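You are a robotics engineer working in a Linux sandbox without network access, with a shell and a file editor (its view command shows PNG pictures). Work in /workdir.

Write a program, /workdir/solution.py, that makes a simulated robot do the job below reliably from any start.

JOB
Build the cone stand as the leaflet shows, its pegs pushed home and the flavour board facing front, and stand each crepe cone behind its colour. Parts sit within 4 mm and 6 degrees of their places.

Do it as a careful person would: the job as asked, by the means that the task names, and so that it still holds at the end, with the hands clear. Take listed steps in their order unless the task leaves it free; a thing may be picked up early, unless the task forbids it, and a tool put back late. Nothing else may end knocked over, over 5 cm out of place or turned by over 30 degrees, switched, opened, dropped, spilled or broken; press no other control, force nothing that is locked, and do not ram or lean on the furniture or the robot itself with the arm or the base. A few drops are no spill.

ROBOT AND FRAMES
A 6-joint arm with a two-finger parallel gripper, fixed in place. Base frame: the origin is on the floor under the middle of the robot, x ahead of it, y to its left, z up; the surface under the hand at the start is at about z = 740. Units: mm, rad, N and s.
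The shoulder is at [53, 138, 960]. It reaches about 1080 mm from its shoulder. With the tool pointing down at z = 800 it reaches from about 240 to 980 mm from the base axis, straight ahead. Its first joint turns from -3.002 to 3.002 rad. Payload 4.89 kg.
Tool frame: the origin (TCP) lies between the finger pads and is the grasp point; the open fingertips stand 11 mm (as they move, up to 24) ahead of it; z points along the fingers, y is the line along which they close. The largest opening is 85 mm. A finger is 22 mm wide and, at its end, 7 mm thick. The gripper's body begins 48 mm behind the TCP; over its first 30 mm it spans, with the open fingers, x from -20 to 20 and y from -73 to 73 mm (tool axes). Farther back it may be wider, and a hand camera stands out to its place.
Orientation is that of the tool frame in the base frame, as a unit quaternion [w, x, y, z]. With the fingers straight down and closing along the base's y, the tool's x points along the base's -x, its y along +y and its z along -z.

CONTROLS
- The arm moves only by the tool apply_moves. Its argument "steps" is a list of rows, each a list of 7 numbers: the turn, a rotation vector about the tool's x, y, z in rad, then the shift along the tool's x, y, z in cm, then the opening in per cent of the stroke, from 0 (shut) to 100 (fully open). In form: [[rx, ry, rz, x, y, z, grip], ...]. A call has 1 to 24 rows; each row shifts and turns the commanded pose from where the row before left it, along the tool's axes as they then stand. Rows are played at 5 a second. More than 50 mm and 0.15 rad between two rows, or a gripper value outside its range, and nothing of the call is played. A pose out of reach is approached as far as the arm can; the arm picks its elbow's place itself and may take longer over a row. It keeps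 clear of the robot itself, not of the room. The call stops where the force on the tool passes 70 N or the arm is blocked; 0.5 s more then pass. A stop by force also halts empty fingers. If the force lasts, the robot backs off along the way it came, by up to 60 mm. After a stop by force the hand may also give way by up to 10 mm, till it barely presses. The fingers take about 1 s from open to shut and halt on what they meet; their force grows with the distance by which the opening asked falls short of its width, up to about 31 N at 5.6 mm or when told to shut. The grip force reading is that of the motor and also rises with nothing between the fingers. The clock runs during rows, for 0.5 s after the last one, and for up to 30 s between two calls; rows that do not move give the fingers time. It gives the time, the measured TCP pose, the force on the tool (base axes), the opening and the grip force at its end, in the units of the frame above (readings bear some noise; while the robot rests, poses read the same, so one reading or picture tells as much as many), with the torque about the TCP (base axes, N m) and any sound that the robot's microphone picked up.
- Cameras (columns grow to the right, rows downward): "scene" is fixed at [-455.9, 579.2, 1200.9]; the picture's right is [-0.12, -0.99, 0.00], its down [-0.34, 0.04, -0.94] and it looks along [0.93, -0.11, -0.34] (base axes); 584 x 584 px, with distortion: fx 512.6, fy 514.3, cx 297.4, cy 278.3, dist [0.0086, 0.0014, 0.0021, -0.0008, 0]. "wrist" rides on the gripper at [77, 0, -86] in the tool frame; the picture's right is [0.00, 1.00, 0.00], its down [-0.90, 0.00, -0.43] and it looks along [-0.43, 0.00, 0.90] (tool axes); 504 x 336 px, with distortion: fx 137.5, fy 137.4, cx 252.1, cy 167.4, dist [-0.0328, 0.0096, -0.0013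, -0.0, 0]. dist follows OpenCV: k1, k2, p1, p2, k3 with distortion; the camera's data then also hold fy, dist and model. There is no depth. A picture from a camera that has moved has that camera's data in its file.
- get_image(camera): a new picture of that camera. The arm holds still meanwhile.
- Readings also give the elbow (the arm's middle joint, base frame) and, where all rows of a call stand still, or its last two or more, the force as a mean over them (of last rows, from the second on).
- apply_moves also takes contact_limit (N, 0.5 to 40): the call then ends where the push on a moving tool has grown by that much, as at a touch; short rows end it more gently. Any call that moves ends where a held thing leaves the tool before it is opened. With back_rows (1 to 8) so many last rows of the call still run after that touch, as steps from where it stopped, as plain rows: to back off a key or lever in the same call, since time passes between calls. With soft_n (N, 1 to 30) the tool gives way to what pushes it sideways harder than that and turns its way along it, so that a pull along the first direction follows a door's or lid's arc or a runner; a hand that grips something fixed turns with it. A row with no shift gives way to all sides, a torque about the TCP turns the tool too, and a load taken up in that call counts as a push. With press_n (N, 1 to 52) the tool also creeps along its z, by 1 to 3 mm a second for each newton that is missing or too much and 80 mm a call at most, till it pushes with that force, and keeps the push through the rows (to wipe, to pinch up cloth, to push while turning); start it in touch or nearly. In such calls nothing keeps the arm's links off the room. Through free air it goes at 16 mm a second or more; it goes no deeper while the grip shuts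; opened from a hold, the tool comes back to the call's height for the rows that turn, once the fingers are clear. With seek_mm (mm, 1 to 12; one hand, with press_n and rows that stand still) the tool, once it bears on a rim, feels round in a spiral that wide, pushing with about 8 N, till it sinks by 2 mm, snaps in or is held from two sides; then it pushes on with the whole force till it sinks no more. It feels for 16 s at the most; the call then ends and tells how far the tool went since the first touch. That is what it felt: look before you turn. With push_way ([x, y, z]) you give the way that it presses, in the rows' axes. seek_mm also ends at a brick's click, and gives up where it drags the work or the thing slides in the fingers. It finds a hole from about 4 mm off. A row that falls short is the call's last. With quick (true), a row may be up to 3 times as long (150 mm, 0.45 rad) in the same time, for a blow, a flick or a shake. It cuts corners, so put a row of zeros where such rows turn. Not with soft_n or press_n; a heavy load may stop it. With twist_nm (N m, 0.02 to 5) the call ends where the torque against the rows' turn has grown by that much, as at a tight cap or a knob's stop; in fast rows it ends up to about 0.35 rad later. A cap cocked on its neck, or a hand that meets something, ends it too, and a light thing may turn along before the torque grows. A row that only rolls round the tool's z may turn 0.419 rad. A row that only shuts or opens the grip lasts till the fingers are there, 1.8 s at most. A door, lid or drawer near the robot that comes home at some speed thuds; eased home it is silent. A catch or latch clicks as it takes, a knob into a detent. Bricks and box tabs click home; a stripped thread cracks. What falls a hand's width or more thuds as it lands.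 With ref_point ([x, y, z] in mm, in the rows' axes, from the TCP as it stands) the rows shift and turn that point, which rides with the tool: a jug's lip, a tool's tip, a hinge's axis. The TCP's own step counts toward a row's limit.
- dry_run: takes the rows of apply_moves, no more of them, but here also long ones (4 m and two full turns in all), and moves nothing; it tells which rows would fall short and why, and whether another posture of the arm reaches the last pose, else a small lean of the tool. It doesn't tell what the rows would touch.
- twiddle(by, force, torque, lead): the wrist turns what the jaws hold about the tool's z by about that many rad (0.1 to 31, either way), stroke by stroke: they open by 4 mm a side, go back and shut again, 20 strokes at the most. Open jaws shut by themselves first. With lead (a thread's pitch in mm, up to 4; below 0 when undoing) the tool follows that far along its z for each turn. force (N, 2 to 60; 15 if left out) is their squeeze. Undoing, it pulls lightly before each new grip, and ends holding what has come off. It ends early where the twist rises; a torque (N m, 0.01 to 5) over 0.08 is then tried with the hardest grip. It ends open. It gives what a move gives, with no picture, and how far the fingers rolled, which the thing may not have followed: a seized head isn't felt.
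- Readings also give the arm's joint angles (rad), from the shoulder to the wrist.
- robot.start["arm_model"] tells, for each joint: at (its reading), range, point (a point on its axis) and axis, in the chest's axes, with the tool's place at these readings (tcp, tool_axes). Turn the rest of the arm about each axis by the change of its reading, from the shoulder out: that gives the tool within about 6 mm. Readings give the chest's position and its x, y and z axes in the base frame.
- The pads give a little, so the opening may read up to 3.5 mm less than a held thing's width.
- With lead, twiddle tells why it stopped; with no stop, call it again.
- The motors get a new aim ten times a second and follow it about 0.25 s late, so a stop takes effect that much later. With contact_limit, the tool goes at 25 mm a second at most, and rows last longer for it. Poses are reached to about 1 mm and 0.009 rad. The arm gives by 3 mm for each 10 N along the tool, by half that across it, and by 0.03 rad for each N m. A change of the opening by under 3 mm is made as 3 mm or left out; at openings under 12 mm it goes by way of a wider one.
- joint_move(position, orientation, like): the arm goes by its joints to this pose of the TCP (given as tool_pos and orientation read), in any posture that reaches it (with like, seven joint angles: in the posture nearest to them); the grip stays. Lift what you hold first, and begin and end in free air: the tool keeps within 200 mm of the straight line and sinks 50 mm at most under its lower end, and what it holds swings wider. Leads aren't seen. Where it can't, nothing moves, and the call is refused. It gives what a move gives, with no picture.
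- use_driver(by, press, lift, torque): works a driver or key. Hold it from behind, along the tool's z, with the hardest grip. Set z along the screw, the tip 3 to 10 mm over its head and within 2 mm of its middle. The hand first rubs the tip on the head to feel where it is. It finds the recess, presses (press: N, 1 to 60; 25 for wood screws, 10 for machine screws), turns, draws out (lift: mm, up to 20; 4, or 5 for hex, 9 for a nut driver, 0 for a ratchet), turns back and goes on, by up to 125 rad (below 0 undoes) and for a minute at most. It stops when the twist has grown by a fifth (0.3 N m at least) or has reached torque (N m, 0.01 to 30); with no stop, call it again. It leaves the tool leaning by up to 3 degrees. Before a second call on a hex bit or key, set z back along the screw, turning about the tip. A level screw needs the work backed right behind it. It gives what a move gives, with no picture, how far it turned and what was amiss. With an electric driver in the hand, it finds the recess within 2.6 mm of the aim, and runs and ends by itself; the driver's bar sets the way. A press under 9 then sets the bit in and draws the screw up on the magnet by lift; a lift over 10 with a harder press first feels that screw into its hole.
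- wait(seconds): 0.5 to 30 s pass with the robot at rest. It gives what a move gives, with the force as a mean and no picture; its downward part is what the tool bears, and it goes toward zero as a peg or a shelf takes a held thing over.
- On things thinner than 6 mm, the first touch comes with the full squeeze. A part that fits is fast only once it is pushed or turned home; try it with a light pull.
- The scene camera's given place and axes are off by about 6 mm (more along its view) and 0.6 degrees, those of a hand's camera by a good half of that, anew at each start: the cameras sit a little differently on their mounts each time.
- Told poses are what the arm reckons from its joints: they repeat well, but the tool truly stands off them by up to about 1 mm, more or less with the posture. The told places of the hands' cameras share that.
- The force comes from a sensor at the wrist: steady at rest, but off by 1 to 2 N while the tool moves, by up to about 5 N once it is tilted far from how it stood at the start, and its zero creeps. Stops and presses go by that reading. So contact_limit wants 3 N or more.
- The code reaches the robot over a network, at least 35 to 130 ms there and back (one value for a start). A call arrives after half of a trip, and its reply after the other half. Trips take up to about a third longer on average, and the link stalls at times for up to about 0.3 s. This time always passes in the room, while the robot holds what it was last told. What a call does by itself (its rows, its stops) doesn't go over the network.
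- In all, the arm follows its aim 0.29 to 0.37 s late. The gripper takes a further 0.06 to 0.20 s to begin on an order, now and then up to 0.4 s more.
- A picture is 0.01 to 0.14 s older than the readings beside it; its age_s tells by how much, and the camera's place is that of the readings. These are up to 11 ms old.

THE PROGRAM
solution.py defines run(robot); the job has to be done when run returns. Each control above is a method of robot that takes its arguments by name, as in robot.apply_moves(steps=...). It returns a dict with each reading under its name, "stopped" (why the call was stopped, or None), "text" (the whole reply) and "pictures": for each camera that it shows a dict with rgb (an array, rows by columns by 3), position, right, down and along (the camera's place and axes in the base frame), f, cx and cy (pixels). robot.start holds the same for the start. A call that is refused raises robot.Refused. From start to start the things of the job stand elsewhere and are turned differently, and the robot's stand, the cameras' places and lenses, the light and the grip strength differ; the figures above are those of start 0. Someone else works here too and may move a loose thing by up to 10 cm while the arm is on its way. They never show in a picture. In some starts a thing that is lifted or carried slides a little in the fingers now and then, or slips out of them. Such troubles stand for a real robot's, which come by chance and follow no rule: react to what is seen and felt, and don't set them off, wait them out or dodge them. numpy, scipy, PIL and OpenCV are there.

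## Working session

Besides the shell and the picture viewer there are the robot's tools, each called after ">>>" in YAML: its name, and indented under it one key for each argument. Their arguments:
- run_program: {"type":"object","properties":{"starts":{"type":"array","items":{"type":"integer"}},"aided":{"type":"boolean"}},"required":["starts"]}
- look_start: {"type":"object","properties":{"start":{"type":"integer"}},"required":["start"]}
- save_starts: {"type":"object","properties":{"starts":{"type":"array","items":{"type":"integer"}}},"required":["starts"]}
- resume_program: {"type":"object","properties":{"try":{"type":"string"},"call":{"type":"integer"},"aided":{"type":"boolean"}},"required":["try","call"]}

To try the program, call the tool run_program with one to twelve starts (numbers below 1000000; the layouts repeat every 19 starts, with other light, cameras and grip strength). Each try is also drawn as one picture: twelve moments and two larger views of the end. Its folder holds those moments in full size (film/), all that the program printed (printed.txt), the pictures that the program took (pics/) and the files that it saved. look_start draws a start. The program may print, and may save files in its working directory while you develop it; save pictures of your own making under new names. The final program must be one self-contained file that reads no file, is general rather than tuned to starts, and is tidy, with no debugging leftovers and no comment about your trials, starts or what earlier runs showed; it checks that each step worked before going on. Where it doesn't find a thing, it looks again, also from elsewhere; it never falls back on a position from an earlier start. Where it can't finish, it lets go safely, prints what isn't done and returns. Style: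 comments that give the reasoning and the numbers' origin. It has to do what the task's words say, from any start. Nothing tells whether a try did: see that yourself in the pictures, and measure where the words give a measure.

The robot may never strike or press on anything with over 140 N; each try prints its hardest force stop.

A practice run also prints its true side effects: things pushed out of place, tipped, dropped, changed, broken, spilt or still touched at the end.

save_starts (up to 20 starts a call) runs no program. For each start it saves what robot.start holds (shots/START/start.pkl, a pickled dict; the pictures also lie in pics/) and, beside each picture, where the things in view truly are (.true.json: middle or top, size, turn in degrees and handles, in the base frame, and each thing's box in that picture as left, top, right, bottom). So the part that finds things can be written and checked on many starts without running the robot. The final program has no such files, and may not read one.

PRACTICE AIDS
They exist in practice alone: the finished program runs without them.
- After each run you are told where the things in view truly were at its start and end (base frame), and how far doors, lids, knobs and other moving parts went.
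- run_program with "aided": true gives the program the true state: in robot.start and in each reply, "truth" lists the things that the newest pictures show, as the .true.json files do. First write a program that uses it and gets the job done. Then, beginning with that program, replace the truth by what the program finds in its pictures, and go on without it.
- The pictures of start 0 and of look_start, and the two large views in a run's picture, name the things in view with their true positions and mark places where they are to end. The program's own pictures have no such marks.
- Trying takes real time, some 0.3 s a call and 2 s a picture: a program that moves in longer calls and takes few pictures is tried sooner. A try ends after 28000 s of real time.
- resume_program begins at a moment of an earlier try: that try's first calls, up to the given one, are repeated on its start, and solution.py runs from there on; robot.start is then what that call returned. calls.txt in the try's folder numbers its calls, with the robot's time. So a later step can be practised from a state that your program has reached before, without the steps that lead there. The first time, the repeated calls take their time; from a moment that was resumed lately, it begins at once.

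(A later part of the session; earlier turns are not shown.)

```bash
cd /workdir && cat src/d_scene.py
```

```text
# ------------------------------------------------------------------------------------ scene

PADS = pose((0, 0, 12))  # the point of the tool about which a held part swings
MIDDLE = np.array([480., 400.])  # of the area that the arm reaches on the table
COUNTS = {"shelf": 2, "cheek": 2, "board": 1, "peg": 4, "cone": 6}
FLAVOURS = ["red", "yellow", "brown"]
# Shares of edge points that agree. Right fits reach 0.65 to 0.95 and wrong ones mostly under
# 0.45, but a shelf that is off by one hole reaches 0.67.
SEEN, SURE = .55, .75
# How far a part may turn out to sit differently in the pads: mm across, along the closing line
# and down, then rad about these. A peg is too small for one picture to tell more than a slide.
PLAY = {"cheek": (4, .4, 4, .01, .04, .01), "shelf": (4, .4, 4, .002, .04, .002),
        "board": (4, .4, 4, .002, .04, .002), "cone": (4, .4, 4, .05, .04, .05),
        "peg": (0, .4, 4, 0, 0, 0)}


def favourite(scores):
    """The index of the best score; the first, which stands for no change, wins a near tie."""
    return int(np.argmax(np.array(scores) - .03 * (np.arange(len(scores)) > 0)))


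def tints(views, points, things):
    """The colours that the views show at the points, as rows of red, blue and light."""
    return np.vstack([view.sample("tint", points)[view.shows(points, things)] for view in views])


def share_out(names, red, yellow):
    """Gives each of some things one of the names, by how red and how yellow it looks."""
    merit = np.array([{"red": red, "yellow": yellow, "brown": 0 * red}[name] for name in names])
    return [names[i] for i in linear_sum_assignment(merit.T, maximize=True)[1]]


class Scene:
    """What is known of the table, and the looks and moves that keep it up to date."""
    HIGH = 255.  # over the table: the empty hand clears the back row of cones, at 216 mm

    def __init__(self, robot):
        self.arm = Arm(robot)
        self.table = 740.
        self.plinth, self.ground = None, None
        self.loose, self.built, self.fixtures = [], [], []
        self.holes = []  # of the tray, as the poses of the cones that stood in them
        self.held, self.grip, self.hold = None, None, None  # hold: the part's pose in the tool

    @property
    def things(self):
        return [t for t in [self.plinth] + self.built + self.loose + self.fixtures
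                if t and t.known]

    def without(self, thing):
        return [t for t in self.things if t is not thing]

    def obstacles(self, thing=None):
        return np.vstack([np.zeros((1, 3))] + [t.skin for t in self.without(thing)])

    def upright(self, thing):
        """Whether the part stands as the kit is laid out."""
        return (lean_of(thing.at) < .06
                and abs(thing.place[2] - self.table - KINDS[thing.name].foot) < 6)

    # ---------------------------------------------------------------------------- moving

    def gaps(self, tool, width, opening, points):
        """How far each box of the hand, and last the wrist, is from the points and the table."""
        links = self.arm.posture(tool)[3]
        wrist = min(cdist(links, points[::4]).min(), links[:, 2].min() - self.table)
        near = points[cdist(points, tool[None, :3, 3] - 90 * tool[:3, 2])[:, 0] < 180]
        return np.r_[box_gaps(hand_boxes(width, opening), tool, near, self.table),
                     wrist - Arm.GIRTH]

    def headroom(self, goal):
        """The height at which the tool crosses to the goal, 20 mm clear of everything. A part is
        carried no higher than that, so that it hasn't far to fall."""
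        arm, points, cell = self.arm, self.obstacles(), 5
        heights = np.full((600, 600), self.table, np.float32)
        np.maximum.at(heights, tuple((points[:, :2].T / cell + 300).astype(int)), points[:, 2])
        heights = cv2.dilate(heights, np.ones((9, 9)))
        moving = np.vstack([hand_points(arm.width), hand_points(arm.opening)]
                           + ([put(self.hold, self.held.shape.skin)] if self.held else []))
        ball = Arm.GIRTH * np.c_[circle(0, 0, .7, 8), -np.ones(8)]
        far = norm((goal - arm.aim)[:2, 3]) > 200
        needed = [self.table + self.HIGH * (far and not self.held)]
        for at in arm.way(goal, 15):
            points = np.vstack([put(at, moving), *(arm.posture(at)[3][:, None] + ball)])
            below = heights[tuple((points[:, :2].T / cell + 300).astype(int))]
            needed.append(at[2, 3] + (below - points[:, 2]).max() + 20)
        return max(needed)

    def travel(self, goal):
        """Rises, crosses over what is in the way, and comes down at the goal."""
        arm = self.arm
        if norm((goal - arm.aim)[:2, 3]) > 15 or norm(turn_of(inv(goal) @ arm.aim)) > .15:
            height = self.headroom(goal)
            for end in (arm.aim, goal):
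                if end[2, 3] < height:
                    arm.move(arm.pulled_in(shifted(end, (height - end[2, 3]) * UP)))
        arm.move(goal, rest=1)

    def look(self):
        view = self.arm.look()
        if self.held:
            self.held.at = view.tool @ self.hold
        return view

    def look_from(self, goal):
        self.travel(self.arm.pulled_in(goal))
        return self.look()

    def look_around(self, place, height, radius=115.):
        """Pictures from four sides of a place, with the camera this high over the table or as
        much higher as keeps the hand 20 mm clear. It sits 77 mm beside and 86 mm over the TCP."""
        arm, points, views = self.arm, self.obstacles(), []
        if not self.held:
            arm.opening = 85.
        swing = arm.posture(down(place, 0))[0] + arm.random.uniform(-.3, .3)
        for yaw in swing + np.array([-2.3, -.77, .77, 2.3]):
            tool = arm.pulled_in(down((*(place + (77 - radius) * heading(yaw))[:2],
                                       self.table + height - 86), yaw))
            while self.gaps(tool, 0, 85, points).min() < 20:
                tool = arm.pulled_in(shifted(tool, 10 * UP))
            views.append(self.look_from(tool))
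        return views

    def overview(self, shift=0.):
        """Pictures of the whole table from high above; a shift gives other points of view."""
        return [self.look_from(down((r - 600 * abs(shift)) * heading(az + shift)
                                    + (self.table + 360) * UP, az + 3 * shift, tilt))
                for az, r, tilt in ((0, 640, 0), (.44, 600, 0), (.87, 600, 0), (1.31, 640, 0),
                                    (1.22, 760, .26), (.73, 720, .26), (.26, 780, .26))]

    # ------------------------------------------------------------------------- surveying

    def survey(self):
        """Finds the parts that aren't known yet, their holders, the leaflet and the bare table.
        It looks up to three times, from other places each time."""
        views = []
        for shift in (0, .2, -.2):
            views += self.overview(shift)
            if not self.plinth:
                self.calibrate(find(KINDS["plinth"], views, self.table, MIDDLE, 620, 2))
            if self.plinth and all([self.discover(name, views) for name in COUNTS]):
                break
        if not self.plinth:
            raise Trouble("the plinth was not found")
        self.ground = Ground(views, self.table, [self.plinth] + self.loose)
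        if self.fixtures:
            return
        self.fixtures = [t for _, t in find(KINDS["leaflet"], views, self.table, MIDDLE, 620, 1)]
        self.holes = [t.at for t in self.loose if t.name == "cone"]
        for kind, name, shape in (("cheek", "rack", RACK), ("board", "holder", HOLDER),
                                  ("cone", "tray", TRAY)):
            parts = [t for t in self.loose if t.name == kind]
            if parts:
                places = np.array([t.place[:2] for t in parts])
                row = np.linalg.svd(places - places.mean(0))[2][0]
                yaw = np.arctan2(row[1], row[0]) if kind == "cone" else yaw_of(parts[0].at)
                self.fixtures.append(Thing(name, shape, level((*places.mean(0), self.table), yaw)))

    def calibrate(self, candidates):
        """Looks at the plinth in four postures, which gives the camera's true mount, the
        table's height, and the side of the plinth that has the board's groove."""
        arm = self.arm
        for _, plinth in candidates:
            swing = arm.posture(down(plinth.place, 0))[0]
            views = [self.look_from(shifted(down(plinth.place + 255 * UP, swing + turn, tilt),
                                            (50 - 280 * tilt) * heading(swing + turn)))
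                     for turn, tilt in ((-1.9, 0), (0, .3), (0, -.45), (1.9, 0))]
            # It may have been moved since the overview.
            found = find(KINDS["plinth"], views, self.table, plinth.place, 130, 1)
            trials = []
            for at in turned(found[0][1].at if found else plinth.at, 2):
                arm.mount.error = np.eye(4)
                trial = plinth.copy(at)
                fit([trial], views[1:3])
                calibrate(arm.mount, views, [trial], [])
                trials.append((min(agreement([trial], [view]) for view in views), trial,
                               arm.mount.error))
            trace("calibration", [t[0] for t in trials])
            score, plinth, arm.mount.error = max(trials, key=lambda t: t[0])
            if score > SEEN:
                self.plinth, self.table = plinth, plinth.place[2]
                return
            arm.mount.error = np.eye(4)

    def is_taken(self, trial, thing=None):
        """Whether a known part of the same kind lies where much of this one is thought to."""
        return any(other.name == trial.name
                   and np.mean(KDTree(other.skin).query(trial.skin)[0] < 4) > .4
                   for other in self.without(thing))

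    def discover(self, name, views):
        """Adds parts of this kind that aren't known yet. Tells whether all are known now."""
        def missing():
            return COUNTS[name] - sum(t.name == name for t in self.built + self.loose)

        if missing():
            for _, thing in find(KINDS[name], views, self.table, MIDDLE, 620, COUNTS[name] + 3):
                score = fit([thing], views, self.things)
                trace("discover", name, score, thing.place)
                if missing() and score > .5 and not self.is_taken(thing):
                    self.loose.append(thing)
        return not missing()

    # ------------------------------------------------------------------------- following

    def spot(self, thing, views):
        """Measures a loose part anew, and seeks it nearby if it isn't where it was."""
        others = self.without(thing)
        best = thing.copy()
        score = fit([best], views, others, frame=level(thing.middle))
        for radius in (40, 130) if self.upright(thing) else ():
            for _, trial in find(KINDS[thing.name], views, self.table, thing.place, radius, 3):
                # A board looks alike both ways round, but is hardly turned far when it is moved.
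                if thing.name == "board":
                    trial.at = min(turned(trial.at, 2), key=lambda at: thing.offset(at)[1])
                agrees = fit([trial], views, others)
                if agrees > score + .05 and not self.is_taken(trial, thing):
                    best, score = trial, agrees
            if score > SURE:
                break
        trace("spot", thing.name, score, best.middle - thing.middle)
        if score > SEEN:
            thing.at = best.at
        return score > SEEN

    def settled(self, thing):
        """The part laid down exactly, if it lies on the table in nearly one of its ways."""
        for rest in RESTS[thing.name]:
            change = thing.at @ inv(rest)
            if lean_of(change) < .15 and abs(change[2, 3] - self.table) < 5:
                return thing.copy(level((*thing.middle[:2], self.table), yaw_of(change)) @ rest)
        return None

    def locate(self, thing, views, centre, radius):
        """Finds a part that may lie in any way within a square round the centre."""
        others, trials = self.without(thing), []
        for filled, at in seek(thing, views, others, self.ground, centre, radius)[:10]:
            trial = Thing(thing.name, thing.shape, at)
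            score = fit([trial], views, others, ANY_WAY, frame=level(trial.middle))
            if thing.name == "shelf" and trial.at[2, 2] < 0:
                trial.at = trial.at @ pose(SHELF_THICK * UP, np.pi * X)
            if thing.name == "cone":  # its x is made to point down, as in its way of lying
                trial.at = trial.at @ level(0, np.arctan2(-trial.at[2, 1], -trial.at[2, 0]))
            trials.append((score, filled, trial))
            trial = self.settled(trial)
            if trial:
                trials.append((fit([trial], views, others, frame=level(trial.middle)) + .04,
                               filled, trial))
        trials = [t for t in trials if t[0] > SEEN and not self.is_taken(t[2], thing)]
        trials.sort(key=lambda t: -t[0] - t[1])
        trace("locate", thing.name, *[np.r_[s, f, t.middle, t.at[2, :3]] * (100, 100, 1, 1, 1, 1, 1, 1) for s, f, t in trials[:3]])
        if trials:
            thing.at, thing.sunk, thing.known = trials[0][2].at, 0., True
        return bool(trials)

    def search(self, thing):
        """Looks for a part that has fallen or been moved: round the place where it was last,
        then all over the table. Where it is found, it is measured from close by."""
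        size = np.ptp(thing.shape.skin, axis=0).max()
        last = np.r_[thing.middle[:2], self.table + 60]
        for nearby in (True, False):
            thing.known = False
            views = self.look_around(last, 360) if nearby else self.overview()
            self.see_stand(views)
            if nearby:
                places = [last]
            else:
                places = [np.r_[MIDDLE + (x, y), last[2]] for x in (-300, 0, 300)
                          for y in (-300, 0, 300)]
            for place in sorted(places, key=lambda p: norm(p - last)):
                if self.locate(thing, views, place, 170 + size / 2):
                    close = self.look_around(thing.middle,
                                             thing.middle[2] - self.table + 130 + size / 2)
                    self.see_stand(close)
                    if self.locate(thing, close, thing.middle, 30 + size * .7):
                        if thing.name == "board":
                            self.read_board(thing, close)
                        return
                    thing.known = False
        raise Trouble(f"the {thing.name} was not found")

    def see_stand(self, views):
        """Measures the stand anew, and seeks it nearby if it has been moved."""
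        frame = [self.plinth] + [t for t in self.built if t.name in ("cheek", "shelf")]
        others = [t for t in self.things if t not in frame] + [self.held] * bool(self.held)
        if min(norm(view.eye - self.plinth.place) for view in views) > 450:
            return False

        def attempt(at):
            change = at @ inv(self.plinth.at)
            group = [t.copy(change @ t.at) for t in frame]
            return fit(group, views, others, (8, 8, 1, 0, 0, .1)), group[0].at

        score, at = attempt(self.plinth.at)
        if score < SEEN:
            guesses = [at for _, t in find(KINDS["plinth"], views, self.table, at[:3, 3], 130, 1)
                       for at in turned(t.at, 2)]
            guesses += [at @ level((x, y, 0), yaw) for x in (-15, 0, 15) for y in (-15, 0, 15)
                        for yaw in (-.07, 0, .07)]
            score, at = max([(score, at)] + [attempt(g) for g in guesses], key=lambda a: a[0])
        change = at @ inv(self.plinth.at)
        trace("stand", score, (inv(self.plinth.at) @ at)[:3, 3], turn_of(change)[2])
        if score > SEEN:
            for thing in [self.plinth] + self.built:
                thing.at = change @ thing.at
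        return score > SEEN

    def square(self):
        """Flat pads leave a held part no offset along, and no turn but about, the closing line."""
        across = self.hold[:3, :3] @ self.grip.tool[:3, 1]
        skew = Rotation.align_vectors([0, 1, 0], across)[0].as_rotvec()
        self.hold = PADS @ pose(turn=skew) @ inv(PADS) @ self.hold
        self.hold[1, 3] -= (self.hold @ self.grip.tool @ PADS)[1, 3]

    def see_held(self, view):
        """Measures the part in the fingers. It may have slid down in them, or swung."""
        thing, play = self.held, PLAY[self.held.name]
        before = self.hold  # trace
        self.square()
        # A frame between the pads, with its y along the closing line and its z downward.
        pads = view.tool @ PADS
        pads = pads @ pose(turn=np.arctan2(-pads[2, 0], -pads[2, 2]) * Y)

        def trial(slid, swung):
            return thing.copy(pads @ pose(slid * UP, swung * Y) @ inv(pads) @ view.tool @ self.hold)

        def best_of(trials, leeway):
            scores = [fit([t], [view], self.things, leeway, (3, 2, 1.5, 1.5), pads) for t in trials]
            return max(scores), trials[favourite(scores)]

        score, best = best_of([trial(slid, swung) for slid in (0, 4, 8, 12)
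                               for swung in ((0, .05, -.05) if play[4] else (0,))], play)
        if score < SURE and play[4]:
            wider = [trial(slid, swung) for slid in (0, 5, 10, 15)
                     for swung in np.arange(-1.6, 1.6, .04)]
            wider.sort(key=lambda t: -agreement([t], [view], self.things))
            other = best_of(wider[:8], (*play[:4], .04, play[5]))
            if other[0] > max(score, SEEN) + .12:
                score, best = other
                trace("SWUNG", thing.name, score)
        if score > SEEN:
            self.hold = inv(view.tool) @ best.at
        if thing.name == "peg":  # the pads centre it better than the camera does
            self.square()
        thing.at = view.tool @ self.hold
        d = inv(PADS) @ self.hold @ inv(before) @ PADS  # trace
        trace("held", score, d[:3, 3], turn_of(d), (inv(PADS) @ self.hold @ self.grip.tool @ PADS)[:3, 3])

    # --------------------------------------------------------------------------- colours

    def read_board(self, board, views):
        """Turns the board's pose so that its print is at the front and upright, and notes the
        colours. Each patch is about 50 mm wide, between 25 and 53 mm up."""
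        # The blank back is even; on the front, yellow has far less blue than the others.
        board.colour, contrast = None, .2
        for at in turned(board.at, 2) + turned(board.at @ pose(BOARD_HEIGHT * UP, np.pi * X), 2):
            patches = [tints(views, put(at, [(x + dx, -4.6, z) for dx in range(-15, 16, 5)
                                             for z in (36, 41, 46)]), [board] + self.things)
                       for x in (-58, 0, 58)]
            if min(map(len, patches)) > 9:
                red, blue, _ = np.transpose([np.median(p, 0) for p in patches])
                trace("patches", red, blue)
                if np.ptp(blue) > contrast:
                    best, board.colour, contrast = at, share_out(FLAVOURS, red, -blue), np.ptp(blue)
        if board.colour:
            board.at = best

    def read_cones(self, cones, views):
        """Notes the cones' colours by the fruit round the cream. Against the table, only the red
        fruit is redder than 1, and only the yellow has no parts darker than -0.55."""
        fruit = np.vstack([np.c_[circle(0, 0, r), np.full(24, CONE.RIM + 1)] for r in (13, 16, 19)])
        seen = [tints(views, put(cone.at, fruit), ()) for cone in cones]
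        if min(map(len, seen)) < 50:
            return
        names = FLAVOURS * 2
        for other in self.built + self.loose:
            if other.name == "cone" and other not in cones:
                names.remove(other.colour)
        red = np.array([np.quantile(s[:, 0], .9) for s in seen]) - 1
        yellow = np.array([np.quantile(s[:, 2], .2) for s in seen]) + .55
        trace("fruit", red, yellow)
        for cone, colour in zip(cones, share_out(names, red, yellow)):
            cone.colour = colour
```

```bash
cd /workdir && cat src/e_plan.py dev/hook.py dev/ex6.py
```

```text
# ------------------------------------------------------------------------- grips and places

class Grip:
    """A way to hold a part, given by where the shut fingertips stand, the hand's heading and
    its tilt, all in the part's frame, or on the table when the part lies there in a rest.
    Only a final grip serves to put the part in its seat."""

    def __init__(self, cost, width, tips, yaw, tilt=0., rest=np.eye(4), final=True, room=14.):
        self.cost, self.width, self.opening, self.final = cost, width, width + room, final
        self.tool = inv(rest) @ down(tips, yaw, tilt) @ pose((0, 0, -tip_reach(width)))


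def rescue_grips(name, points, lines, final):
    """Grips over these points of a part that lies in one of its rests, along those of the lines
    (axis, width) that are level then. Taken with the hand tilted one way and put down with it
    tilted the other way, the part makes a quarter turn."""
    shape, grips = KINDS[name].shape, []
    for rest, point, (axis, width) in itertools.product(RESTS[name], points, lines):
        line, (x, y, z) = rest[:3, :3] @ axis, put(rest, point)
        for side, tilt, clear in itertools.product((QUARTER, -QUARTER),
                                                   (0, .35, -.35, .7, -.7, .87, -.87), (1., 3.5)):
            # A tilted finger, 22 mm wide, comes nearest to the table with one corner.
            tips = (x, y, max(z - 14, 0) + clear + 11 * abs(np.sin(tilt)))
            grip = Grip(8 + 4 * clear, width, tips, np.arctan2(line[1], line[0]) + side, tilt,
                        rest, final)
            fingers = hand_boxes(grip.opening - 4, grip.opening)
            if abs(line[2]) < .1 and box_gaps(fingers, grip.tool, shape.skin, -np.inf).min() > 1:
                grips.append(grip)
    return grips


BOTH_WAYS = (0., np.pi)
GRIPS = {
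    # Across the back tenon: the cheek can't swing, and the camera sees its whole face.
    "cheek": [Grip(0, 26, (0, TENON_Y, SHOULDERS[1] + 3), yaw) for yaw in BOTH_WAYS]
    + rescue_grips("cheek", [(0, TENON_Y, SHOULDERS[1] + 14), (0, -TENON_Y, SHOULDERS[0] + 14)],
                   [(Y, 26)], True),
    "shelf": [Grip(abs(x) / 5 + 30 * abs(tilt), 56, (x, 0, z + 11 * abs(tilt)), yaw, tilt)
              for yaw in BOTH_WAYS for x in (0, -20, 20, -45, 45)
              for z, tilt in ((1.5, 0), (1.5, .4), (1.5, -.4))]
    + [Grip(15 + abs(x) / 5, 56, (x, 0, 6), yaw) for yaw in BOTH_WAYS for x in (0, -45, 45)],
    # The pads end 1.5 mm behind the head's face.
    "peg": [Grip(0, 16, (PEG_HEAD[0] + 12.5, 0, 2), yaw) for yaw in BOTH_WAYS]
    + rescue_grips("peg", [(10.5, 0, 8)], [(Y, 16), (UP, 17)], False),
    # By its upper 16 mm only, as the fingers' links have little room in front of the shelf.
    "board": [Grip(abs(x - 25) / 5, 8, (-x * np.cos(yaw), 0, BOARD_HEIGHT - 16), yaw)
              for yaw in BOTH_WAYS for x in (25, 0, 45, -25)]
    + rescue_grips("board", [(x, 0, BOARD_HEIGHT / 2) for x in (-70, 0, 70)],
                   [(UP, BOARD_HEIGHT), (Y, 8)], False),
    # By the rim, so that it hangs upright. Far and fallen cones need a tilted hand.
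    "cone": [Grip(abs(tilt) * 12 + (26 - depth) / 3, 50,
                  (depth * np.sin(tilt), 0, CONE.RIM - depth * np.cos(tilt)), 0, tilt, room=11)
             for tilt in (*np.arange(-7, 8) * .125, -1.35, 1.35) for depth in (26, 19, 12)]}
# How far a part rises straight up: out of its holder, and a cone also over the other cones.
LIFTS = {"cheek": 40, "shelf": 30, "peg": 30, "board": 30, "cone": 145}

FOOT = PLINTH_TOP - GROOVE_DEPTH  # the height at which the cheeks and the board stand
ROW_Y = (CHEEK_Y - TENON_Y, CHEEK_Y + TENON_Y)  # front and back
SHELF_TOP = [FOOT + z + SHELF_THICK for z in SHOULDERS]
CONE_SINKS = 76.5  # the cone is as wide as its hole this far over its tip
TENON_FACE = CHEEK_X + 4.5
LEAN = .2 * X  # of the board as it is put in: the hand has no room in front of the shelf otherwise

# The leaflet's steps: a kind of part and its seat, which is a pose in the plinth's frame.
STEPS = ([("cheek", level((x, CHEEK_Y, FOOT))) for x in (CHEEK_X, -CHEEK_X)]
         + [("shelf", level((0, y, top - SHELF_THICK))) for y, top in zip(ROW_Y, SHELF_TOP)]
         + [("peg", level((0, y, top), yaw) @ pose((TENON_FACE - PEG_HEAD[0]) * X))
            for y, top in zip(ROW_Y, SHELF_TOP) for yaw in BOTH_WAYS]
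         + [("board", level((0, BOARD_Y, FOOT)))]
         + [("cone", level((x, ROW_Y[row], SHELF_TOP[row] - CONE_SINKS)))
            for row in (1, 0) for x in (0, -HOLE_PITCH, HOLE_PITCH)])


# --------------------------------------------------------------------------------- planning

class Planner(Scene):
    """Chooses grips, and stops on the way for parts that must be turned over first."""
    # Gaps for the hand's boxes and the wrist: those that are wished for, and the least. The
    # boxes of the slanting links have empty corners.
    WISHED = np.array([4, 6, 7, 7, 10, 15, 15, 15, 30])
    LEAST = np.array([0, -1, -2.5, -2.5, -1, 0, 0, 0, 0])
    REGRIP = 70.  # the cost of putting a part down and taking it anew

    def __init__(self, robot):
        super().__init__(robot)
        self.layovers = []  # stops for the part in hand, each with the cost from there on

    def hindrance(self, tool, grip, opening, rise, points):
        """A cost for gripping or letting go at this tool pose: more, the closer things stand,
        the more the hand is tilted, and the nearer its last joint is to its limit."""
        arm = self.arm
        if tool[2, 2] > -.55 or not all(arm.can_reach(shifted(tool, z * UP)) for z in (0, rise)):
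            return np.inf
        gaps = self.gaps(tool, grip.width, opening, points)
        if (gaps < self.LEAST).any():
            return np.inf
        return (((self.WISHED - gaps).clip(0) ** 2 / self.WISHED).sum() + 15 * (1 + tool[2, 2])
                + 4 * max(0., abs(arm.posture(tool)[1]) - 2.5))

    def easiest(self, thing, at, grip, points, taking=False, tool=None):
        """Of the poses that are alike to this one, the least hindered for a grip, with its cost.
        The tool's pose in the part's frame is that of the grip unless it is given."""
        poses = thing.alike(at)
        costs = [self.hindrance(m @ (grip.tool if tool is None else tool), grip,
                                grip.opening if taking else grip.width + 6,
                                LIFTS[thing.name] if taking else 100, points) for m in poses]
        return min(costs), poses[np.argmin(costs)]

    def at_seat(self, thing, seat, grip, points, tool=None):
        """The cost of letting go at the seat, and the best of the seats that are alike."""
        offset = pose(13.5 * UP, LEAN) if thing.name == "board" else np.eye(4)
        if not grip.final:
            return np.inf, seat
        cost, at = self.easiest(thing, self.plinth.at @ seat @ offset, grip, points, tool=tool)
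        return cost, inv(self.plinth.at) @ at @ inv(offset)

    def free_places(self, thing):
        """Two roomy places on the table, well within reach and near the part, and the map."""
        ground = self.ground
        room = ground.room(self.without(thing))
        merit = (np.minimum(room, 150) - abs(norm(ground.grid[..., :2], 2) - 560) / 4
                 - norm(ground.grid - thing.middle, 2) / 15 - 999 * (room < 30))
        places = []
        for _ in range(2):
            places.append(ground.grid[np.unravel_index(merit.argmax(), merit.shape)])
            merit[norm(ground.grid - places[-1], 2) < 120] = -np.inf
        return places, room

    def stops(self, thing):
        """Poses in which the part may be put down; the fingers may keep it 1.5 mm too high."""
        places, room = self.free_places(thing)
        stops = [at @ rest for place in places for at in turned(level(place + 1.5 * UP), 8)
                 for rest in RESTS[thing.name]]
        stops = [at for at in stops if room[self.ground.cells(thing.copy(at).skin)].min() > 12]
        if thing.name == "cone":
            stops += [at for at in self.holes if not self.is_taken(thing.copy(at), thing)][-3:]
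        return stops

    def detours(self, thing, seat, points):
        """The stops, each with the least cost from there to the seat by up to three more grips,
        and for each grip the least cost that is left once the part is held with it."""
        grips, stops = GRIPS[thing.name], self.stops(thing)
        own = np.array([grip.cost for grip in grips])
        direct = np.array([self.at_seat(thing, seat, grip, points)[0] for grip in grips])
        there = np.zeros((len(stops), len(grips)))
        for i, at in enumerate(stops):
            near = points[norm(points - at[:3, 3], 1) < 480]
            there[i] = [self.easiest(thing, at, grip, near, True)[0] for grip in grips]
        left = direct
        for _ in range(3):
            further = self.REGRIP + (there + own + left).min(1)
            left = np.minimum(direct, (there + further[:, None]).min(0, initial=np.inf))
        return list(zip(further, stops)), left

    def plan(self, thing, seat):
        """The best grip for a loose part. Also notes the stops that may be needed with it."""
        points, grips = self.obstacles(thing), GRIPS[thing.name]
        self.layovers = []

        def cheapest(left):
            best = (np.inf, None, None)
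            for i in np.argsort([grip.cost for grip in grips], kind="stable"):
                if grips[i].cost < best[0]:
                    cost, at = self.easiest(thing, thing.at, grips[i], points, True)
                    cost += grips[i].cost
                    if cost < best[0]:
                        best = min(best, (cost + left(i), at, grips[i]), key=lambda b: b[0])
            return best

        cost, at, grip = cheapest(lambda i: self.at_seat(thing, seat, grips[i], points)[0])
        if cost > self.REGRIP:
            self.layovers, left = self.detours(thing, seat, points)
            cost, at, grip = cheapest(lambda i: left[i])
        trace("plan", thing.name, cost, grip and grip.cost, grip and (at @ grip.tool)[2, :3], len(self.layovers))
        if not grip:
            raise Trouble(f"no grip on the {thing.name} is within reach")
        thing.at = at
        return grip

    def destination(self, seat):
        """Where the held part goes next, as it now sits in the fingers: the seat and None, or
        None and a stop."""
        thing, tool, points = self.held, inv(self.hold), self.obstacles()
        cost, seat = self.at_seat(thing, seat, self.grip, points, tool)
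        if cost == np.inf and not self.layovers:
            self.layovers = self.detours(thing, seat, points)[0]
        best = (cost, seat, None)
        for further, stop in self.layovers:
            cost, at = self.easiest(thing, stop, self.grip, points, tool=tool)
            best = min(best, (further + cost, None, at), key=lambda b: b[0])
        return best[1:] if best[0] < np.inf else (None, self.as_it_hangs())

    def as_it_hangs(self):
        """A pose on the bare table for the held part, without turning it."""
        thing = self.held.copy(self.arm.at @ self.hold)
        lowest = min(thing.skin[:, 2].min(), put(self.arm.at, hand_points(85))[:, 2].min())
        return shifted(thing.at, self.free_places(thing)[0][0] - (*thing.middle[:2], lowest))


# ---- development hooks (not part of the final program)
import pickle, time, traceback, base64
np.set_printoptions(suppress=True, precision=2, linewidth=200)
LOG = {'views': [], 'fits': [], 'points': [], 'text': []}
STATE = None; CALLS = [0]; JOB = []; EVENTS = []
def _f(x):
    if isinstance(x, (float, np.floating)): return '%.2f' % x if abs(x) > .1 else '%.3f' % x
    if isinstance(x, np.ndarray): return '[' + ' '.join(('%.1f' if abs(x).max() > .5 else '%.3f') % v for v in x.ravel()) + ']'
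    if isinstance(x, list): return '(' + ' '.join(map(_f, x)) + ')'
    return str(x)
def trace(*a):
    line = ' '.join(map(_f, a)); LOG['text'].append(line)
    if a[0].isupper(): EVENTS.append(line[:90])
class Proxy:
    def __init__(s, r): s.r = r; s.Refused = r.Refused; s.start = STATE['start'] if STATE else r.start
    def __getattr__(s, n):
        def f(**k):
            CALLS[0] += 1; r = getattr(s.r, n)(**k)
            for l in r['text'].split('\n'):
                if any(w in l for w in ('sound', 'click', 'thud')): trace('heard', l[:100])
            if r.get('stopped') and 'contact_limit' not in k: trace('stopped', r['stopped'][:100])
            return r
        return f
_look, _fit, _run = Arm.look, fit, run
_SH = {'plinth': PLINTH, 'cheek': CHEEK, 'shelf': SHELF, 'peg': PEG, 'board': BOARD, 'cone': CONE, 'rack': RACK, 'holder': HOLDER, 'tray': TRAY, 'leaflet': LEAFLET}
def _snap(ts): return [(t.name, t.at.copy(), t.sunk) for t in ts if t is not None]
def _plain(r): return {k: x for k, x in r.items() if k not in ('truth', 'pictures')}
def _enc(x):
    if isinstance(x, Thing): return ('T', {k: v for k, v in x.__dict__.items() if k != 'shape'}, [k for k, v in _SH.items() if v is x.shape][0])
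    if isinstance(x, list): return [_enc(y) for y in x]
    return None if isinstance(x, Grip) else x
def _dec(x):
    if isinstance(x, tuple) and x and isinstance(x[0], str) and x[0] == 'T':
        t = Thing(x[1]['name'], _SH[x[2] if len(x) > 2 else x[1]['name']], None); t.__dict__.update(x[1]); return t
    if isinstance(x, list): return [_dec(y) for y in x]
    return x
def ground_of(p):
    g = Ground.__new__(Ground); g.height = p['bare'][0]; g.bare = np.unpackbits(p['bare'][1]).reshape(600, 600); axis = (np.arange(600) - 299.5) * 5
    g.grid = np.stack(np.meshgrid(axis, axis, [g.height], indexing='ij'), -1)[:, :, 0]; return g
def checkpoint(job, tag):
    a = job.arm
    LOG['points'].append(dict(tag=tag, call=CALLS[0], view=len(LOG['views']), start=_plain(a.robot.start), mount=dict(a.mount.__dict__), aim=a.aim, opening=a.opening, reading=_plain(a.reading),
                              job={k: _enc(v) for k, v in job.__dict__.items() if k not in ('arm', '_again', 'ground', 'layovers')}, bare=job.ground and (job.ground.height, np.packbits(job.ground.bare))))
    trace('== point', len(LOG['points']) - 1, tag, 'call', CALLS[0], 't', a.reading['time_s'])
_survey, _do, _init, _search = Job.survey, Job.attempt, Job.__init__, Job.search
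def __init__(self, robot):
    _init(self, robot); JOB.append(self)
    if STATE:
        a = self.arm; a.mount.__dict__.update(STATE['mount']); a.aim, a.opening, a.reading = STATE['aim'], STATE['opening'], STATE['reading']
        self.__dict__.update({k: _dec(v) for k, v in STATE['job'].items()}); CALLS[0] = STATE['call']; self.ground = ground_of(STATE)
def survey(self, *a):
    if not STATE or hasattr(self, '_again'): _survey(self, *a)
    self._again = 1
def do(self, step):
    checkpoint(self, STEPS[step][0]); return _do(self, step)
def search(self, thing):
    trace('searching', thing.name, thing.middle); _search(self, thing)
    T = [t for t in LOG['views'][-1][2] or [] if thing.name in t['name'] and (thing.name != 'cone' or 'crepe' in t['name'])]
    if T: t = min(T, key=lambda t: norm(thing.middle - t['centre'])); trace('found', thing.middle, thing.at[2, :3], 'truth', t['centre'], t['tilt'])
Job.__init__, Job.survey, Job.attempt, Job.search = __init__, survey, do, search
def look(self):
    r = self.robot.get_image(camera='wrist')
    v = View(r['pictures']['wrist'], self.reading, self.mount); v.index = len(LOG['views'])
    LOG['views'].append((r['pictures']['wrist'], _plain(self.reading), r.get('truth')))
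    LOG['mount'] = self.mount
    trace('#%d' % v.index)
    return v
Arm.look = look
def fit(group, views, others=(), leeway=ON_TABLE, reaches=COARSE, frame=None):
    a = _snap(group); q = _fit(group, views, others, leeway, reaches, frame)
    LOG['fits'].append(dict(views=[v.index for v in views], start=a, end=_snap(group), others=_snap(others), leeway=leeway, reaches=reaches, frame=frame, q=q))
    return q
def run(robot):
    t0 = time.process_time()
    try: _run(Proxy(robot))
    except Exception: trace('crash', traceback.format_exc()); print(traceback.format_exc()[-300:])
    finally:
        if JOB and JOB[0].plinth: checkpoint(JOB[0], 'end')
        if 'mount' in LOG: LOG['mount'] = dict(LOG['mount'].__dict__)
        pickle.dump(LOG, open('log.pkl', 'wb'))
        open('trace.txt', 'w').write(''.join(l + (' ' if l[0] == '#' else '\n') for l in LOG['text']))
        print('built', len(JOB[0].built), 'cpu %.0f' % (time.process_time() - t0), '|'.join(EVENTS)[:500])

def build(self):
    import os
    self.survey(); arm = self.arm
    cones = sorted([t for t in self.loose if t.name == 'cone'], key=lambda t: norm(t.place[:2]))
    def raw(rows, **k):
        t = arm.reading['time_s']
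        r = arm.reading = arm.robot.apply_moves(steps=[[0, 0, 0, 0, 0, dz / 10, o / .85] for dz, o in rows], **k); arm.opening = rows[-1][1]
        return '%.1f/%.1f' % (r['width'], r['gripper_force']) + '!' * bool(r['stopped']) + '(%.1fs)' % (r['time_s'] - t)
    names = ['plain', 'rise', 'back', 'twiddle', 'deep', 'rise2']; s = os.urandom(1)[0]
    for k, thing in enumerate(cones):
        grip, back = self.approach(thing, STEPS[9][1]); tool = thing.at @ grip.tool
        arm.move(tool, step=8); out = []; v = names[(k + s) % 6]; up = 0
        if v == 'plain': out.append(raw([(0, 48)]))
        if v == 'deep': arm.move(tool @ pose(8 * UP)); out.append(raw([(0, 48)]))
        if v == 'rise': out.append(raw([(-2, 48)] * 12))
        if v == 'rise2': out.append(raw([(0, 48)] * 2 + [(-8, 48)] * 5))
        if v == 'back': out.append(raw([(0, 45)] * 2 + [(0, 48.2)] * 2))
        if v == 'twiddle':
            r = arm.reading = arm.robot.twiddle(by=-.5, force=3, lead=-1); trace('tw', r['text'][-330:].replace('\n', ' | ')); out.append('%.1f/%.1f' % (r['width'], r['gripper_force']))
        for i in range(3):
            r = arm.reading = arm.robot.wait(seconds=.5); out.append('%.1f/%.1f' % (r['width'], r['gripper_force']))
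        arm.look(); arm.aim = arm.at
        if 'rise' in v: arm.go(tool, step=8, contact_limit=3)
        trace('cone', k, v, *out); raw([(0, 66)]); arm.aim = arm.at; arm.move(shifted(tool, 60 * UP), step=15)
Job.build = build
```

```bash
cd /workdir && cat src/f_job.py
```

```text
# -------------------------------------------------------------------------------------- job

def slanted(end, rise):
    """Turns a long part about one of its ends so that the other one rises by so much."""
    return pose(end, rise / 2 / (end @ end) * np.cross(UP, end)) @ pose(-end)


class Job(Planner):
    """Takes the parts and puts them in their seats."""
    ATTEMPTS = 12  # for one step; each regrip and each search after a drop counts as one

    # ---------------------------------------------------------------------------- taking

    def choose(self, name, seat):
        """The loose part for this seat: one that has fallen, else the nearest."""
        for thing in self.loose:
            if not thing.known:
                self.search(thing)
        parts = [t for t in self.loose if t.name == name]
        unread = [t for t in parts if name in ("board", "cone") and not t.colour
                  and self.upright(t)]
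        if unread:
            views = self.look_around(np.mean([t.place for t in unread], 0), 300, 130)
            for thing in unread:
                self.spot(thing, views)
            if name == "board":
                self.read_board(unread[0], views)
            else:
                self.read_cones(unread, views)
            trace("colours", *[t.colour for t in unread])
            if not unread[0].colour:
                unread[0].known = False
                raise Trouble(f"the colours of the {name} could not be read")
        if name == "cone":
            board = next(t for t in self.built if t.name == "board")
            parts = [t for t in parts
                     if t.colour == board.colour[round(seat[0, 3] / HOLE_PITCH) + 1]]
        if not parts:
            self.survey()
            raise Trouble(f"a {name} is missing")
        return min(parts, key=lambda t: (self.upright(t),
                                         norm(t.place - (self.plinth.at @ seat)[:3, 3])))

    def approach(self, thing, seat):
        """Comes down over the part in two stages, measuring it at each, till it is seen to stay
        where it is. Returns the grip, and the way back from it that clears the part."""
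        for _ in range(5):
            grip = self.plan(thing, seat)
            self.arm.opening = grip.opening
            skin = put(inv(grip.tool), thing.shape.skin)
            back = pose((skin[abs(skin[:, 0]) < 20, 2].min() - 8 - tip_reach(grip.opening)) * UP)
            # Right over the board the camera would see only its edge.
            aside = -40 * thing.at[:3, 1] * (thing.name == "board" and grip.width < 10)
            for height, slack in ((70, 8), (0, 3)):
                before = thing.at @ grip.tool
                view = self.look_from(shifted(before @ back, height * UP + aside))
                if not self.spot(thing, [view]):
                    thing.known = False
                    raise Trouble(f"the {thing.name} is no longer where it was")
                if norm(put(thing.at @ grip.tool, X * 30) - put(before, X * 30)) > slack:
                    break
            else:
                return grip, back
        raise Trouble(f"the {thing.name} could not be measured")

    def take(self, thing, seat):
        arm = self.arm
        grip, back = self.approach(thing, seat)
        tool = thing.at @ grip.tool
        thing.known = False  # till it is held, as the fingers may upset it
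        arm.move(tool @ back, step=20)
        if not arm.go(tool, step=5, contact_limit=6):
            if norm((arm.at - tool)[:3, 3]) > 3:
                raise Trouble(f"the fingers met something on their way to the {thing.name}")
            arm.by(pose(2 * UP))  # off the table: the fingertips advance as they shut
        # A crepe is soft: 3 mm under its width the pads hold it with a few newtons.
        width = arm.grip(grip.width - 3 if thing.name == "cone" else 0)
        trace("gripped", width, arm.reading["gripper_force"], arm.force)
        if abs(width - grip.width) > 2.5:
            raise Trouble(f"the fingers missed the {thing.name}")
        self.loose.remove(thing)
        self.held, self.grip, self.hold = thing, grip, inv(arm.at) @ thing.at
        self.square()
        thing.known, thing.sunk, arm.least_width = True, 0., grip.width - 2.6
        arm.move(shifted(arm.aim, min(LIFTS[thing.name], 80) * UP), step=10)
        trace("lifted", arm.width, arm.force)
        self.see_held(self.look())

    def release(self, known):
        """Books the held part as loose, at the pose in which it left the fingers."""
        thing, self.held, self.arm.least_width = self.held, None, -np.inf
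        thing.at, thing.known = self.arm.at @ self.hold, known
        self.loose.append(thing)

    def let_go(self, known=True):
        self.release(known)
        self.arm.grip(self.grip.width + 6)
        self.arm.move(self.arm.aim @ pose(-45 * UP), step=8)

    def set_down(self, at):
        """Puts the held part down for the time being. It is looked at anew before it is used."""
        # A cone that goes back into the tray starts with its tip over its hole.
        above = shifted(at, (90 if self.held.name == "cone" and lean_of(at) < .1 else 25) * UP)
        self.see_held(self.look_from(above @ inv(self.hold)))
        self.bring(above, step=10)
        if self.bring(shifted(at, 8 * UP), step=5, contact_limit=3):
            self.poke(shifted(at, -4 * UP * (self.held.name != "cone")), 3)
        self.arm.by(pose(self.arm.force.clip(0, 3) * UP / 3))
        self.let_go(known=False)

    # --------------------------------------------------------------------------- placing

    def tool_for(self, seat, offset=(0, 0, 0)):
        """The tool pose that puts the held part at the seat, plus an offset in the stand's axes."""
        return self.plinth.at @ pose(offset) @ seat @ inv(self.hold)

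    def miss(self, seat):
        """How far the held part stands from its seat, in the stand's axes."""
        return (inv(self.plinth.at) @ self.arm.at @ self.hold - seat)[:3, 3]

    def hover(self, seat, offset):
        """Brings the held part near its seat, and measures both till neither changes."""
        for extra in (40, 0, 0, 0, 0):
            goal = self.tool_for(seat, offset + extra * UP)
            if goal[2, 2] > -.5:
                raise Trouble(f"the {self.held.name} has swung in the fingers")
            view = self.look_from(goal)
            self.see_held(view)
            if not self.see_stand([view]):
                self.see_stand(self.look_around(self.plinth.place, 440))
            elif not extra and norm((self.tool_for(seat, offset) - goal)[:3, 3]) < 1.5:
                return
        raise Trouble(f"the {self.held.name} could not be lined up")

    def bring(self, at, **options):
        """Moves the held part to this pose."""
        return self.arm.by(at @ inv(self.arm.at @ self.hold), **options)

    def poke(self, at, limit=4):
        """Moves the held part slowly to this pose, and tells whether it met nothing."""
        arm = self.arm  # trace
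        torque, z = arm.torque, arm.at[2, 3]  # trace
        free = self.bring(at, step=1.5, contact_limit=limit)
        trace("poke", free, arm.at[2, 3] - z, arm.force, arm.torque - torque)
        return free

    def expect(self, seat, slack=4):
        """Checks that the held part has come to rest at its seat."""
        trace("after", self.miss(seat), self.arm.force, self.arm.torque)
        if norm(self.miss(seat)) > slack:
            self.arm.by(pose(35 * UP), step=4)
            raise Trouble(f"the {self.held.name} did not go home")

    def near_end(self, end):
        """Of the held part's two ends, the one toward the camera."""
        return max(end, -end, key=lambda e: put(self.hold, e)[0])

    def dip(self, start, end, by):
        """Centres the held part's lower end at its start pose, and lowers it from there."""
        arm = self.arm
        arm.move(shifted(start @ inv(self.hold), 6 * UP), step=10)
        arm.centre(put(self.hold, end), put(start, end))
        trace("centred", put(inv(start) @ arm.at @ self.hold, end) - end, turn_of(inv(start) @ arm.at @ self.hold))
        return self.poke(shifted(arm.at @ self.hold, by))

    def find_groove(self, seat, lean, end, across, line_up):
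        """Dips one corner of a plate into its groove, 4.5 mm short of the groove's end. The
        groove is 1.2 mm wider than the plate, so tries 0.8 mm apart can't step over it.
        Returns the pose in which the plate's foot is level with the rim."""
        for i, side in enumerate((0, .8, -.8, 1.6, -1.6, 2.4, -2.4)):
            if i in (0, 1, 3, 5):
                line_up()
            rim = self.plinth.at @ seat @ pose(side * across + GROOVE_DEPTH * UP, lean)
            start = rim @ pose(5 * UP - 4.5 * end / norm(end)) @ slanted(end, 15)
            if self.dip(start, end, -(9.5 if norm(lean) else 12) * rim[:3, 2]):
                return rim
            self.arm.by(pose(12 * UP), step=4)
        raise Trouble(f"the {self.held.name} did not find its groove")

    def set_cheek(self, seat):
        """One corner first, then to that end of the groove, then level and down."""
        rim = self.find_groove(seat, 0 * X, 70 * Y, X,
                               lambda: self.hover(seat, (GROOVE_DEPTH + 14) * UP))
        self.bring(rim @ pose(.8 * Y - 7 * UP) @ slanted(70 * Y, 13), step=2)
        trace("wall", self.miss(seat), self.arm.force, self.arm.torque)
        self.poke(rim @ pose(1.2 * Y - 8 * UP), 6)
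        self.poke(rim @ pose(-(GROOVE_DEPTH + 6) * UP), 8)
        self.expect(seat)

    def set_shelf(self, seat):
        """Onto one tenon after the other: the cheeks have play in their grooves, so the first
        one leans along when the second slot is brought over its tenon."""
        end = self.near_end(CHEEK_X * X)
        firsts, seconds = [0, .7, -.7, 1.4, -1.4], [0, .7, -.7, 1.4, -1.4]
        while firsts and seconds:
            self.hover(seat, (TENON_HEIGHT + 14) * UP + 55 * np.sign(seat[1, 3]) * Y)
            top = self.plinth.at @ seat @ pose(TENON_HEIGHT * UP)
            second = top @ pose(seconds[0] * X)
            torque = self.arm.torque
            if not (self.dip(top @ pose((firsts[0], 0, 3)) @ slanted(end, 9), end, -8 * UP)
                    and self.unstrained(torque)):
                firsts.pop(0)
            elif not all(self.poke(second @ at) and self.unstrained(torque)
                         for at in (pose(-5 * UP) @ slanted(end, 8), pose(-7 * UP))):
                seconds.pop(0)
            else:
                self.poke(top @ pose(-(TENON_HEIGHT + 5) * UP), 8)
                return self.expect(seat)
            self.arm.by(pose(14 * UP), step=4)
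        raise Trouble("the shelf did not find its tenons")

    def unstrained(self, torque):
        """A part that is blocked far from the pads turns in them, at about 0.2 N m, before the
        force stops the move."""
        return abs((self.arm.torque - torque) @ self.arm.at[:3, 1]) < .12

    def set_peg(self, seat):
        """Feels for the shelf with the peg, and slides it along the shelf till it binds. Its
        shank is 21 mm long, so it starts 25 mm out."""
        arm, out = self.arm, seat[:3, 0]
        self.hover(seat, 27 * out + 14 * UP)
        if self.poke(self.plinth.at @ pose(25 * out - 8 * UP) @ seat, 3):
            arm.by(pose(self.plinth.at[:3, :3] @ (8 * out)), step=4)
            raise Trouble("the peg did not meet the shelf")
        height = self.miss(seat)[2]
        trace("height", height)
        self.hold = self.hold @ pose(-height * UP)
        arm.centre(PADS[:3, 3], put(self.tool_for(seat, 25 * out + .5 * UP), PADS[:3, 3]))
        # The stand begins to slide at about 6 N.
        self.poke(self.plinth.at @ pose(-1 * out + .5 * UP) @ seat, 4)
        trace("pushed", self.miss(seat))
        if self.miss(seat) @ out > 19:
            arm.by(pose(self.plinth.at[:3, :3] @ (12 * out)), step=3)
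            raise Trouble("the peg did not enter its hole")

    def set_board(self, seat):
        """Leaning, the board goes 4.5 mm into its groove, where it stands by itself."""
        def line_up():
            # Seen edge-on, the board's height in the fingers is unsure by 5 mm. So it is felt,
            # on the strip of the plinth in front of the groove.
            self.hover(seat, (GROOVE_DEPTH + 14) * UP - 20 * Y)
            strip = self.plinth.at @ seat @ pose(GROOVE_DEPTH * UP - 5.5 * Y, LEAN)
            self.bring(shifted(strip, 12 * UP), step=6)
            if self.poke(shifted(strip, -12 * UP)):
                raise Trouble("the board did not meet the plinth")
            error = self.miss(seat)[2] - GROOVE_DEPTH - 4 * LEAN[0]
            trace("felt", error)
            self.hold = self.hold @ pose(-error * UP)
            self.arm.by(pose(11 * UP), step=4)

        end = self.near_end(90 * X)
        rim = self.find_groove(seat @ pose(-.45 * Y), LEAN, end, Y, line_up)
        self.bring(rim @ pose(end / 150 - 4.5 * UP) @ slanted(end, 13), step=2)
        trace("wall", self.miss(seat), self.arm.force, self.arm.torque)
        self.poke(rim @ pose(end / 110 - 4.5 * UP), 6)
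        trace("in", self.miss(seat), self.arm.force, self.arm.torque)

    def set_cone(self, seat):
        """The tip has 16 mm to spare all round, and the cone centres itself as it sinks."""
        self.hover(seat, (CONE_SINKS + 12) * UP)
        self.arm.move(self.tool_for(seat, 25 * UP), step=8, contact_limit=3)
        self.see_held(self.look())
        self.poke(self.plinth.at @ seat, 3)
        self.expect(seat, 7)

    # ------------------------------------------------------------- pressing and checking

    def flat_hand(self, seat):
        """A function that gives the pose of the hand at a seat, with its fingertips at a point
        of the seat's frame and closing along its x, the way round that suits the last joint."""
        def tool(tips, width=0, yaw=QUARTER):
            return self.plinth.at @ seat @ Grip(0, width, tips, yaw).tool

        if abs(self.arm.posture(tool(0 * X))[1]) < 2.6:
            return tool
        return lambda tips, width=0: tool(tips, width, -QUARTER)

    def press_peg(self, peg, seat):
        """The stand is too light to take the push, so the fingers pinch the peg's head against
        the tenon. They pass over the shank, and follow the middle of what is between them.
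        The peg is home when their opening is that of head and tenon together."""
        arm, tool, home = self.arm, self.flat_hand(seat), PEG_HEAD[1] - PEG_HEAD[0] + 9
        proud = max((inv(self.plinth.at @ seat) @ peg.at)[0, 3], 0)

        def pinch(proud):
            return tool((PEG_HEAD[1] + (proud - home) / 2, 0, 9.5), home)

        arm.opening = home + proud + 14
        self.see_stand([self.look_from(shifted(pinch(proud), 25 * UP))])
        arm.move(shifted(pinch(proud), 15 * UP), step=10)
        arm.move(pinch(proud), step=3, contact_limit=6)
        for left in np.linspace(proud, 0, int(proud / 3.5) + 2):
            arm.opening = home + left
            arm.move(pinch(left), rest=2)
        width = arm.grip(0)
        trace("pinched", proud, width, arm.reading["gripper_force"], arm.force)
        arm.grip(width + 10)
        arm.move(shifted(arm.aim, 30 * UP), step=10)
        return abs(width - home) < 2.5

    def press_board(self, board, seat):
        """With shut fingers, pushes the board upright so that it sinks, and presses on both of
        its ends to feel their height. An end that rides on the rim is pushed off it."""
        arm, tool, top = self.arm, self.flat_hand(seat), BOARD_HEIGHT

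        def nudge(start, end):
            self.travel(tool((*start, top + 30)))
            arm.move(tool((*start, top + 3)), step=5, contact_limit=4)
            arm.go(tool((*end, top + 3)), step=2, contact_limit=4)
            arm.move(tool((*np.add(start, end) / 2, top + 30)), step=8)

        def height(x):
            arm.move(tool((x, -9, top + 30)), step=15)
            if arm.go(tool((x, -9, top + 8)), step=5, contact_limit=4):
                arm.go(tool((x, -9, top - 4)), step=2, contact_limit=6)
            felt = (arm.at - tool((x, -9, top)))[2, 3]
            arm.move(tool((x, -9, top + 30)), step=10)
            return felt

        arm.opening = 0.
        self.see_stand([self.look_from(tool((0, -36, top + 60)))])
        # A finger is 22 mm wide, and the two are 14 mm thick together.
        nudge((0, -36), (0, -16.5))
        for _ in range(2):
            left, right = height(-60), height(60)
            trace("board top", left, right)
            if abs(left - right) < 5:
                break
            side = np.sign(right - left)
            trace("BOARD HIGH", left, right)
            nudge((side * 110, -9), (side * 96.5, -9))
        return max(abs(left), abs(right)) < 2.5

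    def sits(self, thing, seat, views=None):
        """Whether the part is seen in its seat."""
        if not views:
            views = [self.look_from(shifted(self.arm.aim, 15 * UP))]
            self.see_stand(views)
        trial = thing.copy(self.plinth.at @ seat)
        score = fit([trial], views, self.without(thing), (3, 3, 3, .03, .03, .03),
                    frame=level(trial.middle))
        shift, turn = trial.offset(self.plinth.at @ seat)
        trace("sits", score, shift, turn)
        return score > SEEN and norm(shift) < 4.5 and turn < .08

    def nearly_seated(self, thing, seat):
        """Whether a loose part lies so near its seat that at most a push is lacking."""
        shift, turn = thing.offset(self.plinth.at @ seat)
        middle, slack, slant = {"peg": ((8.5, 0, 0), (11, 2.5, 3), .15),
                                "board": ((0, -4, 7), (6, 8, 10), .3)}.get(thing.name, (0, 3, .08))
        return turn < slant and all(abs(shift @ (self.plinth.at @ seat)[:3, :3] - middle) < slack)

    def unbuild(self, thing):
        trace("UNBUILD", thing.name)
        self.built.remove(thing)
        self.loose.append(thing)
        thing.known = False

    def review(self):
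        """Looks the stand over, and takes back steps whose parts have been upset. Only those of
        the kind that came last can be: the others are held by what came after them."""
        exposed = [t for t in self.built
                   if t.name == self.built[-1].name and t.name in ("cheek", "shelf", "cone")]
        if exposed:
            views = self.look_around(self.plinth.place, 400)
            self.see_stand(views)
            for thing in exposed:
                if not self.sits(thing, STEPS[thing.step][1], views):
                    self.unbuild(thing)

    # ----------------------------------------------------------------------------- steps

    def open_steps(self):
        return sorted(set(range(len(STEPS))) - {thing.step for thing in self.built})

    def attempt(self, step):
        """Brings a part to this step's seat, or to a stop on its way there."""
        name, seat = STEPS[step]
        thing = self.held or self.choose(name, seat)
        if self.held or not self.nearly_seated(thing, seat):
            if not self.held:
                self.take(thing, seat)
            seat, stop = self.destination(seat)
            if seat is None:
                return self.set_down(stop)
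            getattr(self, "set_" + name)(seat)
            self.let_go()
        self.loose.remove(thing)
        self.built.append(thing)
        thing.step, done = step, False
        try:
            done = getattr(self, "press_" + name, self.sits)(thing, seat)
        finally:
            if done:
                thing.at = self.plinth.at @ seat
            else:
                self.unbuild(thing)

    def recover(self, trouble):
        """Gets the hand clear after a failed attempt."""
        arm = self.arm
        if isinstance(trouble, Dropped) and self.held:
            self.release(known=False)
        if not self.held:
            arm.grip(min(arm.width + 8, 85))
            arm.go(arm.pulled_in(shifted(arm.aim @ pose(-30 * UP), 60 * UP)), step=15)

    def build(self):
        """Works through the open steps, and looks the stand over after a drop and at the end."""
        self.survey()
        attempts, reviews, trouble = [0] * len(STEPS), 0, None
        while self.open_steps():
            step = self.open_steps()[0]
            attempts[step] += 1
            if attempts[step] > self.ATTEMPTS:
                raise Trouble(f"the {STEPS[step][0]} could not be put in its place")
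            try:
                if trouble:
                    last, trouble = trouble, None
                    self.recover(last)
                    if isinstance(last, Dropped):
                        self.review()
                        step = self.open_steps()[0]
                self.attempt(step)
                if not self.open_steps() and reviews < 2:
                    reviews += 1
                    self.review()
            except Trouble as error:
                trace("DROPPED" if isinstance(error, Dropped) else "TROUBLE", STEPS[step][0], error, self.arm.at[:3, 3])
                trouble = error

    def withdraw(self):
        """Puts down what is still held, and takes the hand back to where it began."""
        try:
            if self.held:
                holes = [at for at in self.holes if self.held.name == "cone"
                         and not self.is_taken(self.held.copy(at))]
                self.set_down(self.easiest(self.held, holes[0], self.grip, self.obstacles(),
                                           tool=inv(self.hold))[1] if holes else self.as_it_hangs())
            self.travel(tool_pose(self.arm.robot.start))
        except Trouble as trouble:
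            self.recover(trouble)


def run(robot):
    job = Job(robot)
    try:
        job.build()
    except Trouble as trouble:
        print(f"Stopped, as {trouble}.")
    job.withdraw()
    lacking = [STEPS[step][0] for step in job.open_steps()]
    print(f"Not in place: {', '.join(lacking)}." if lacking else "The stand is built and filled.")
```

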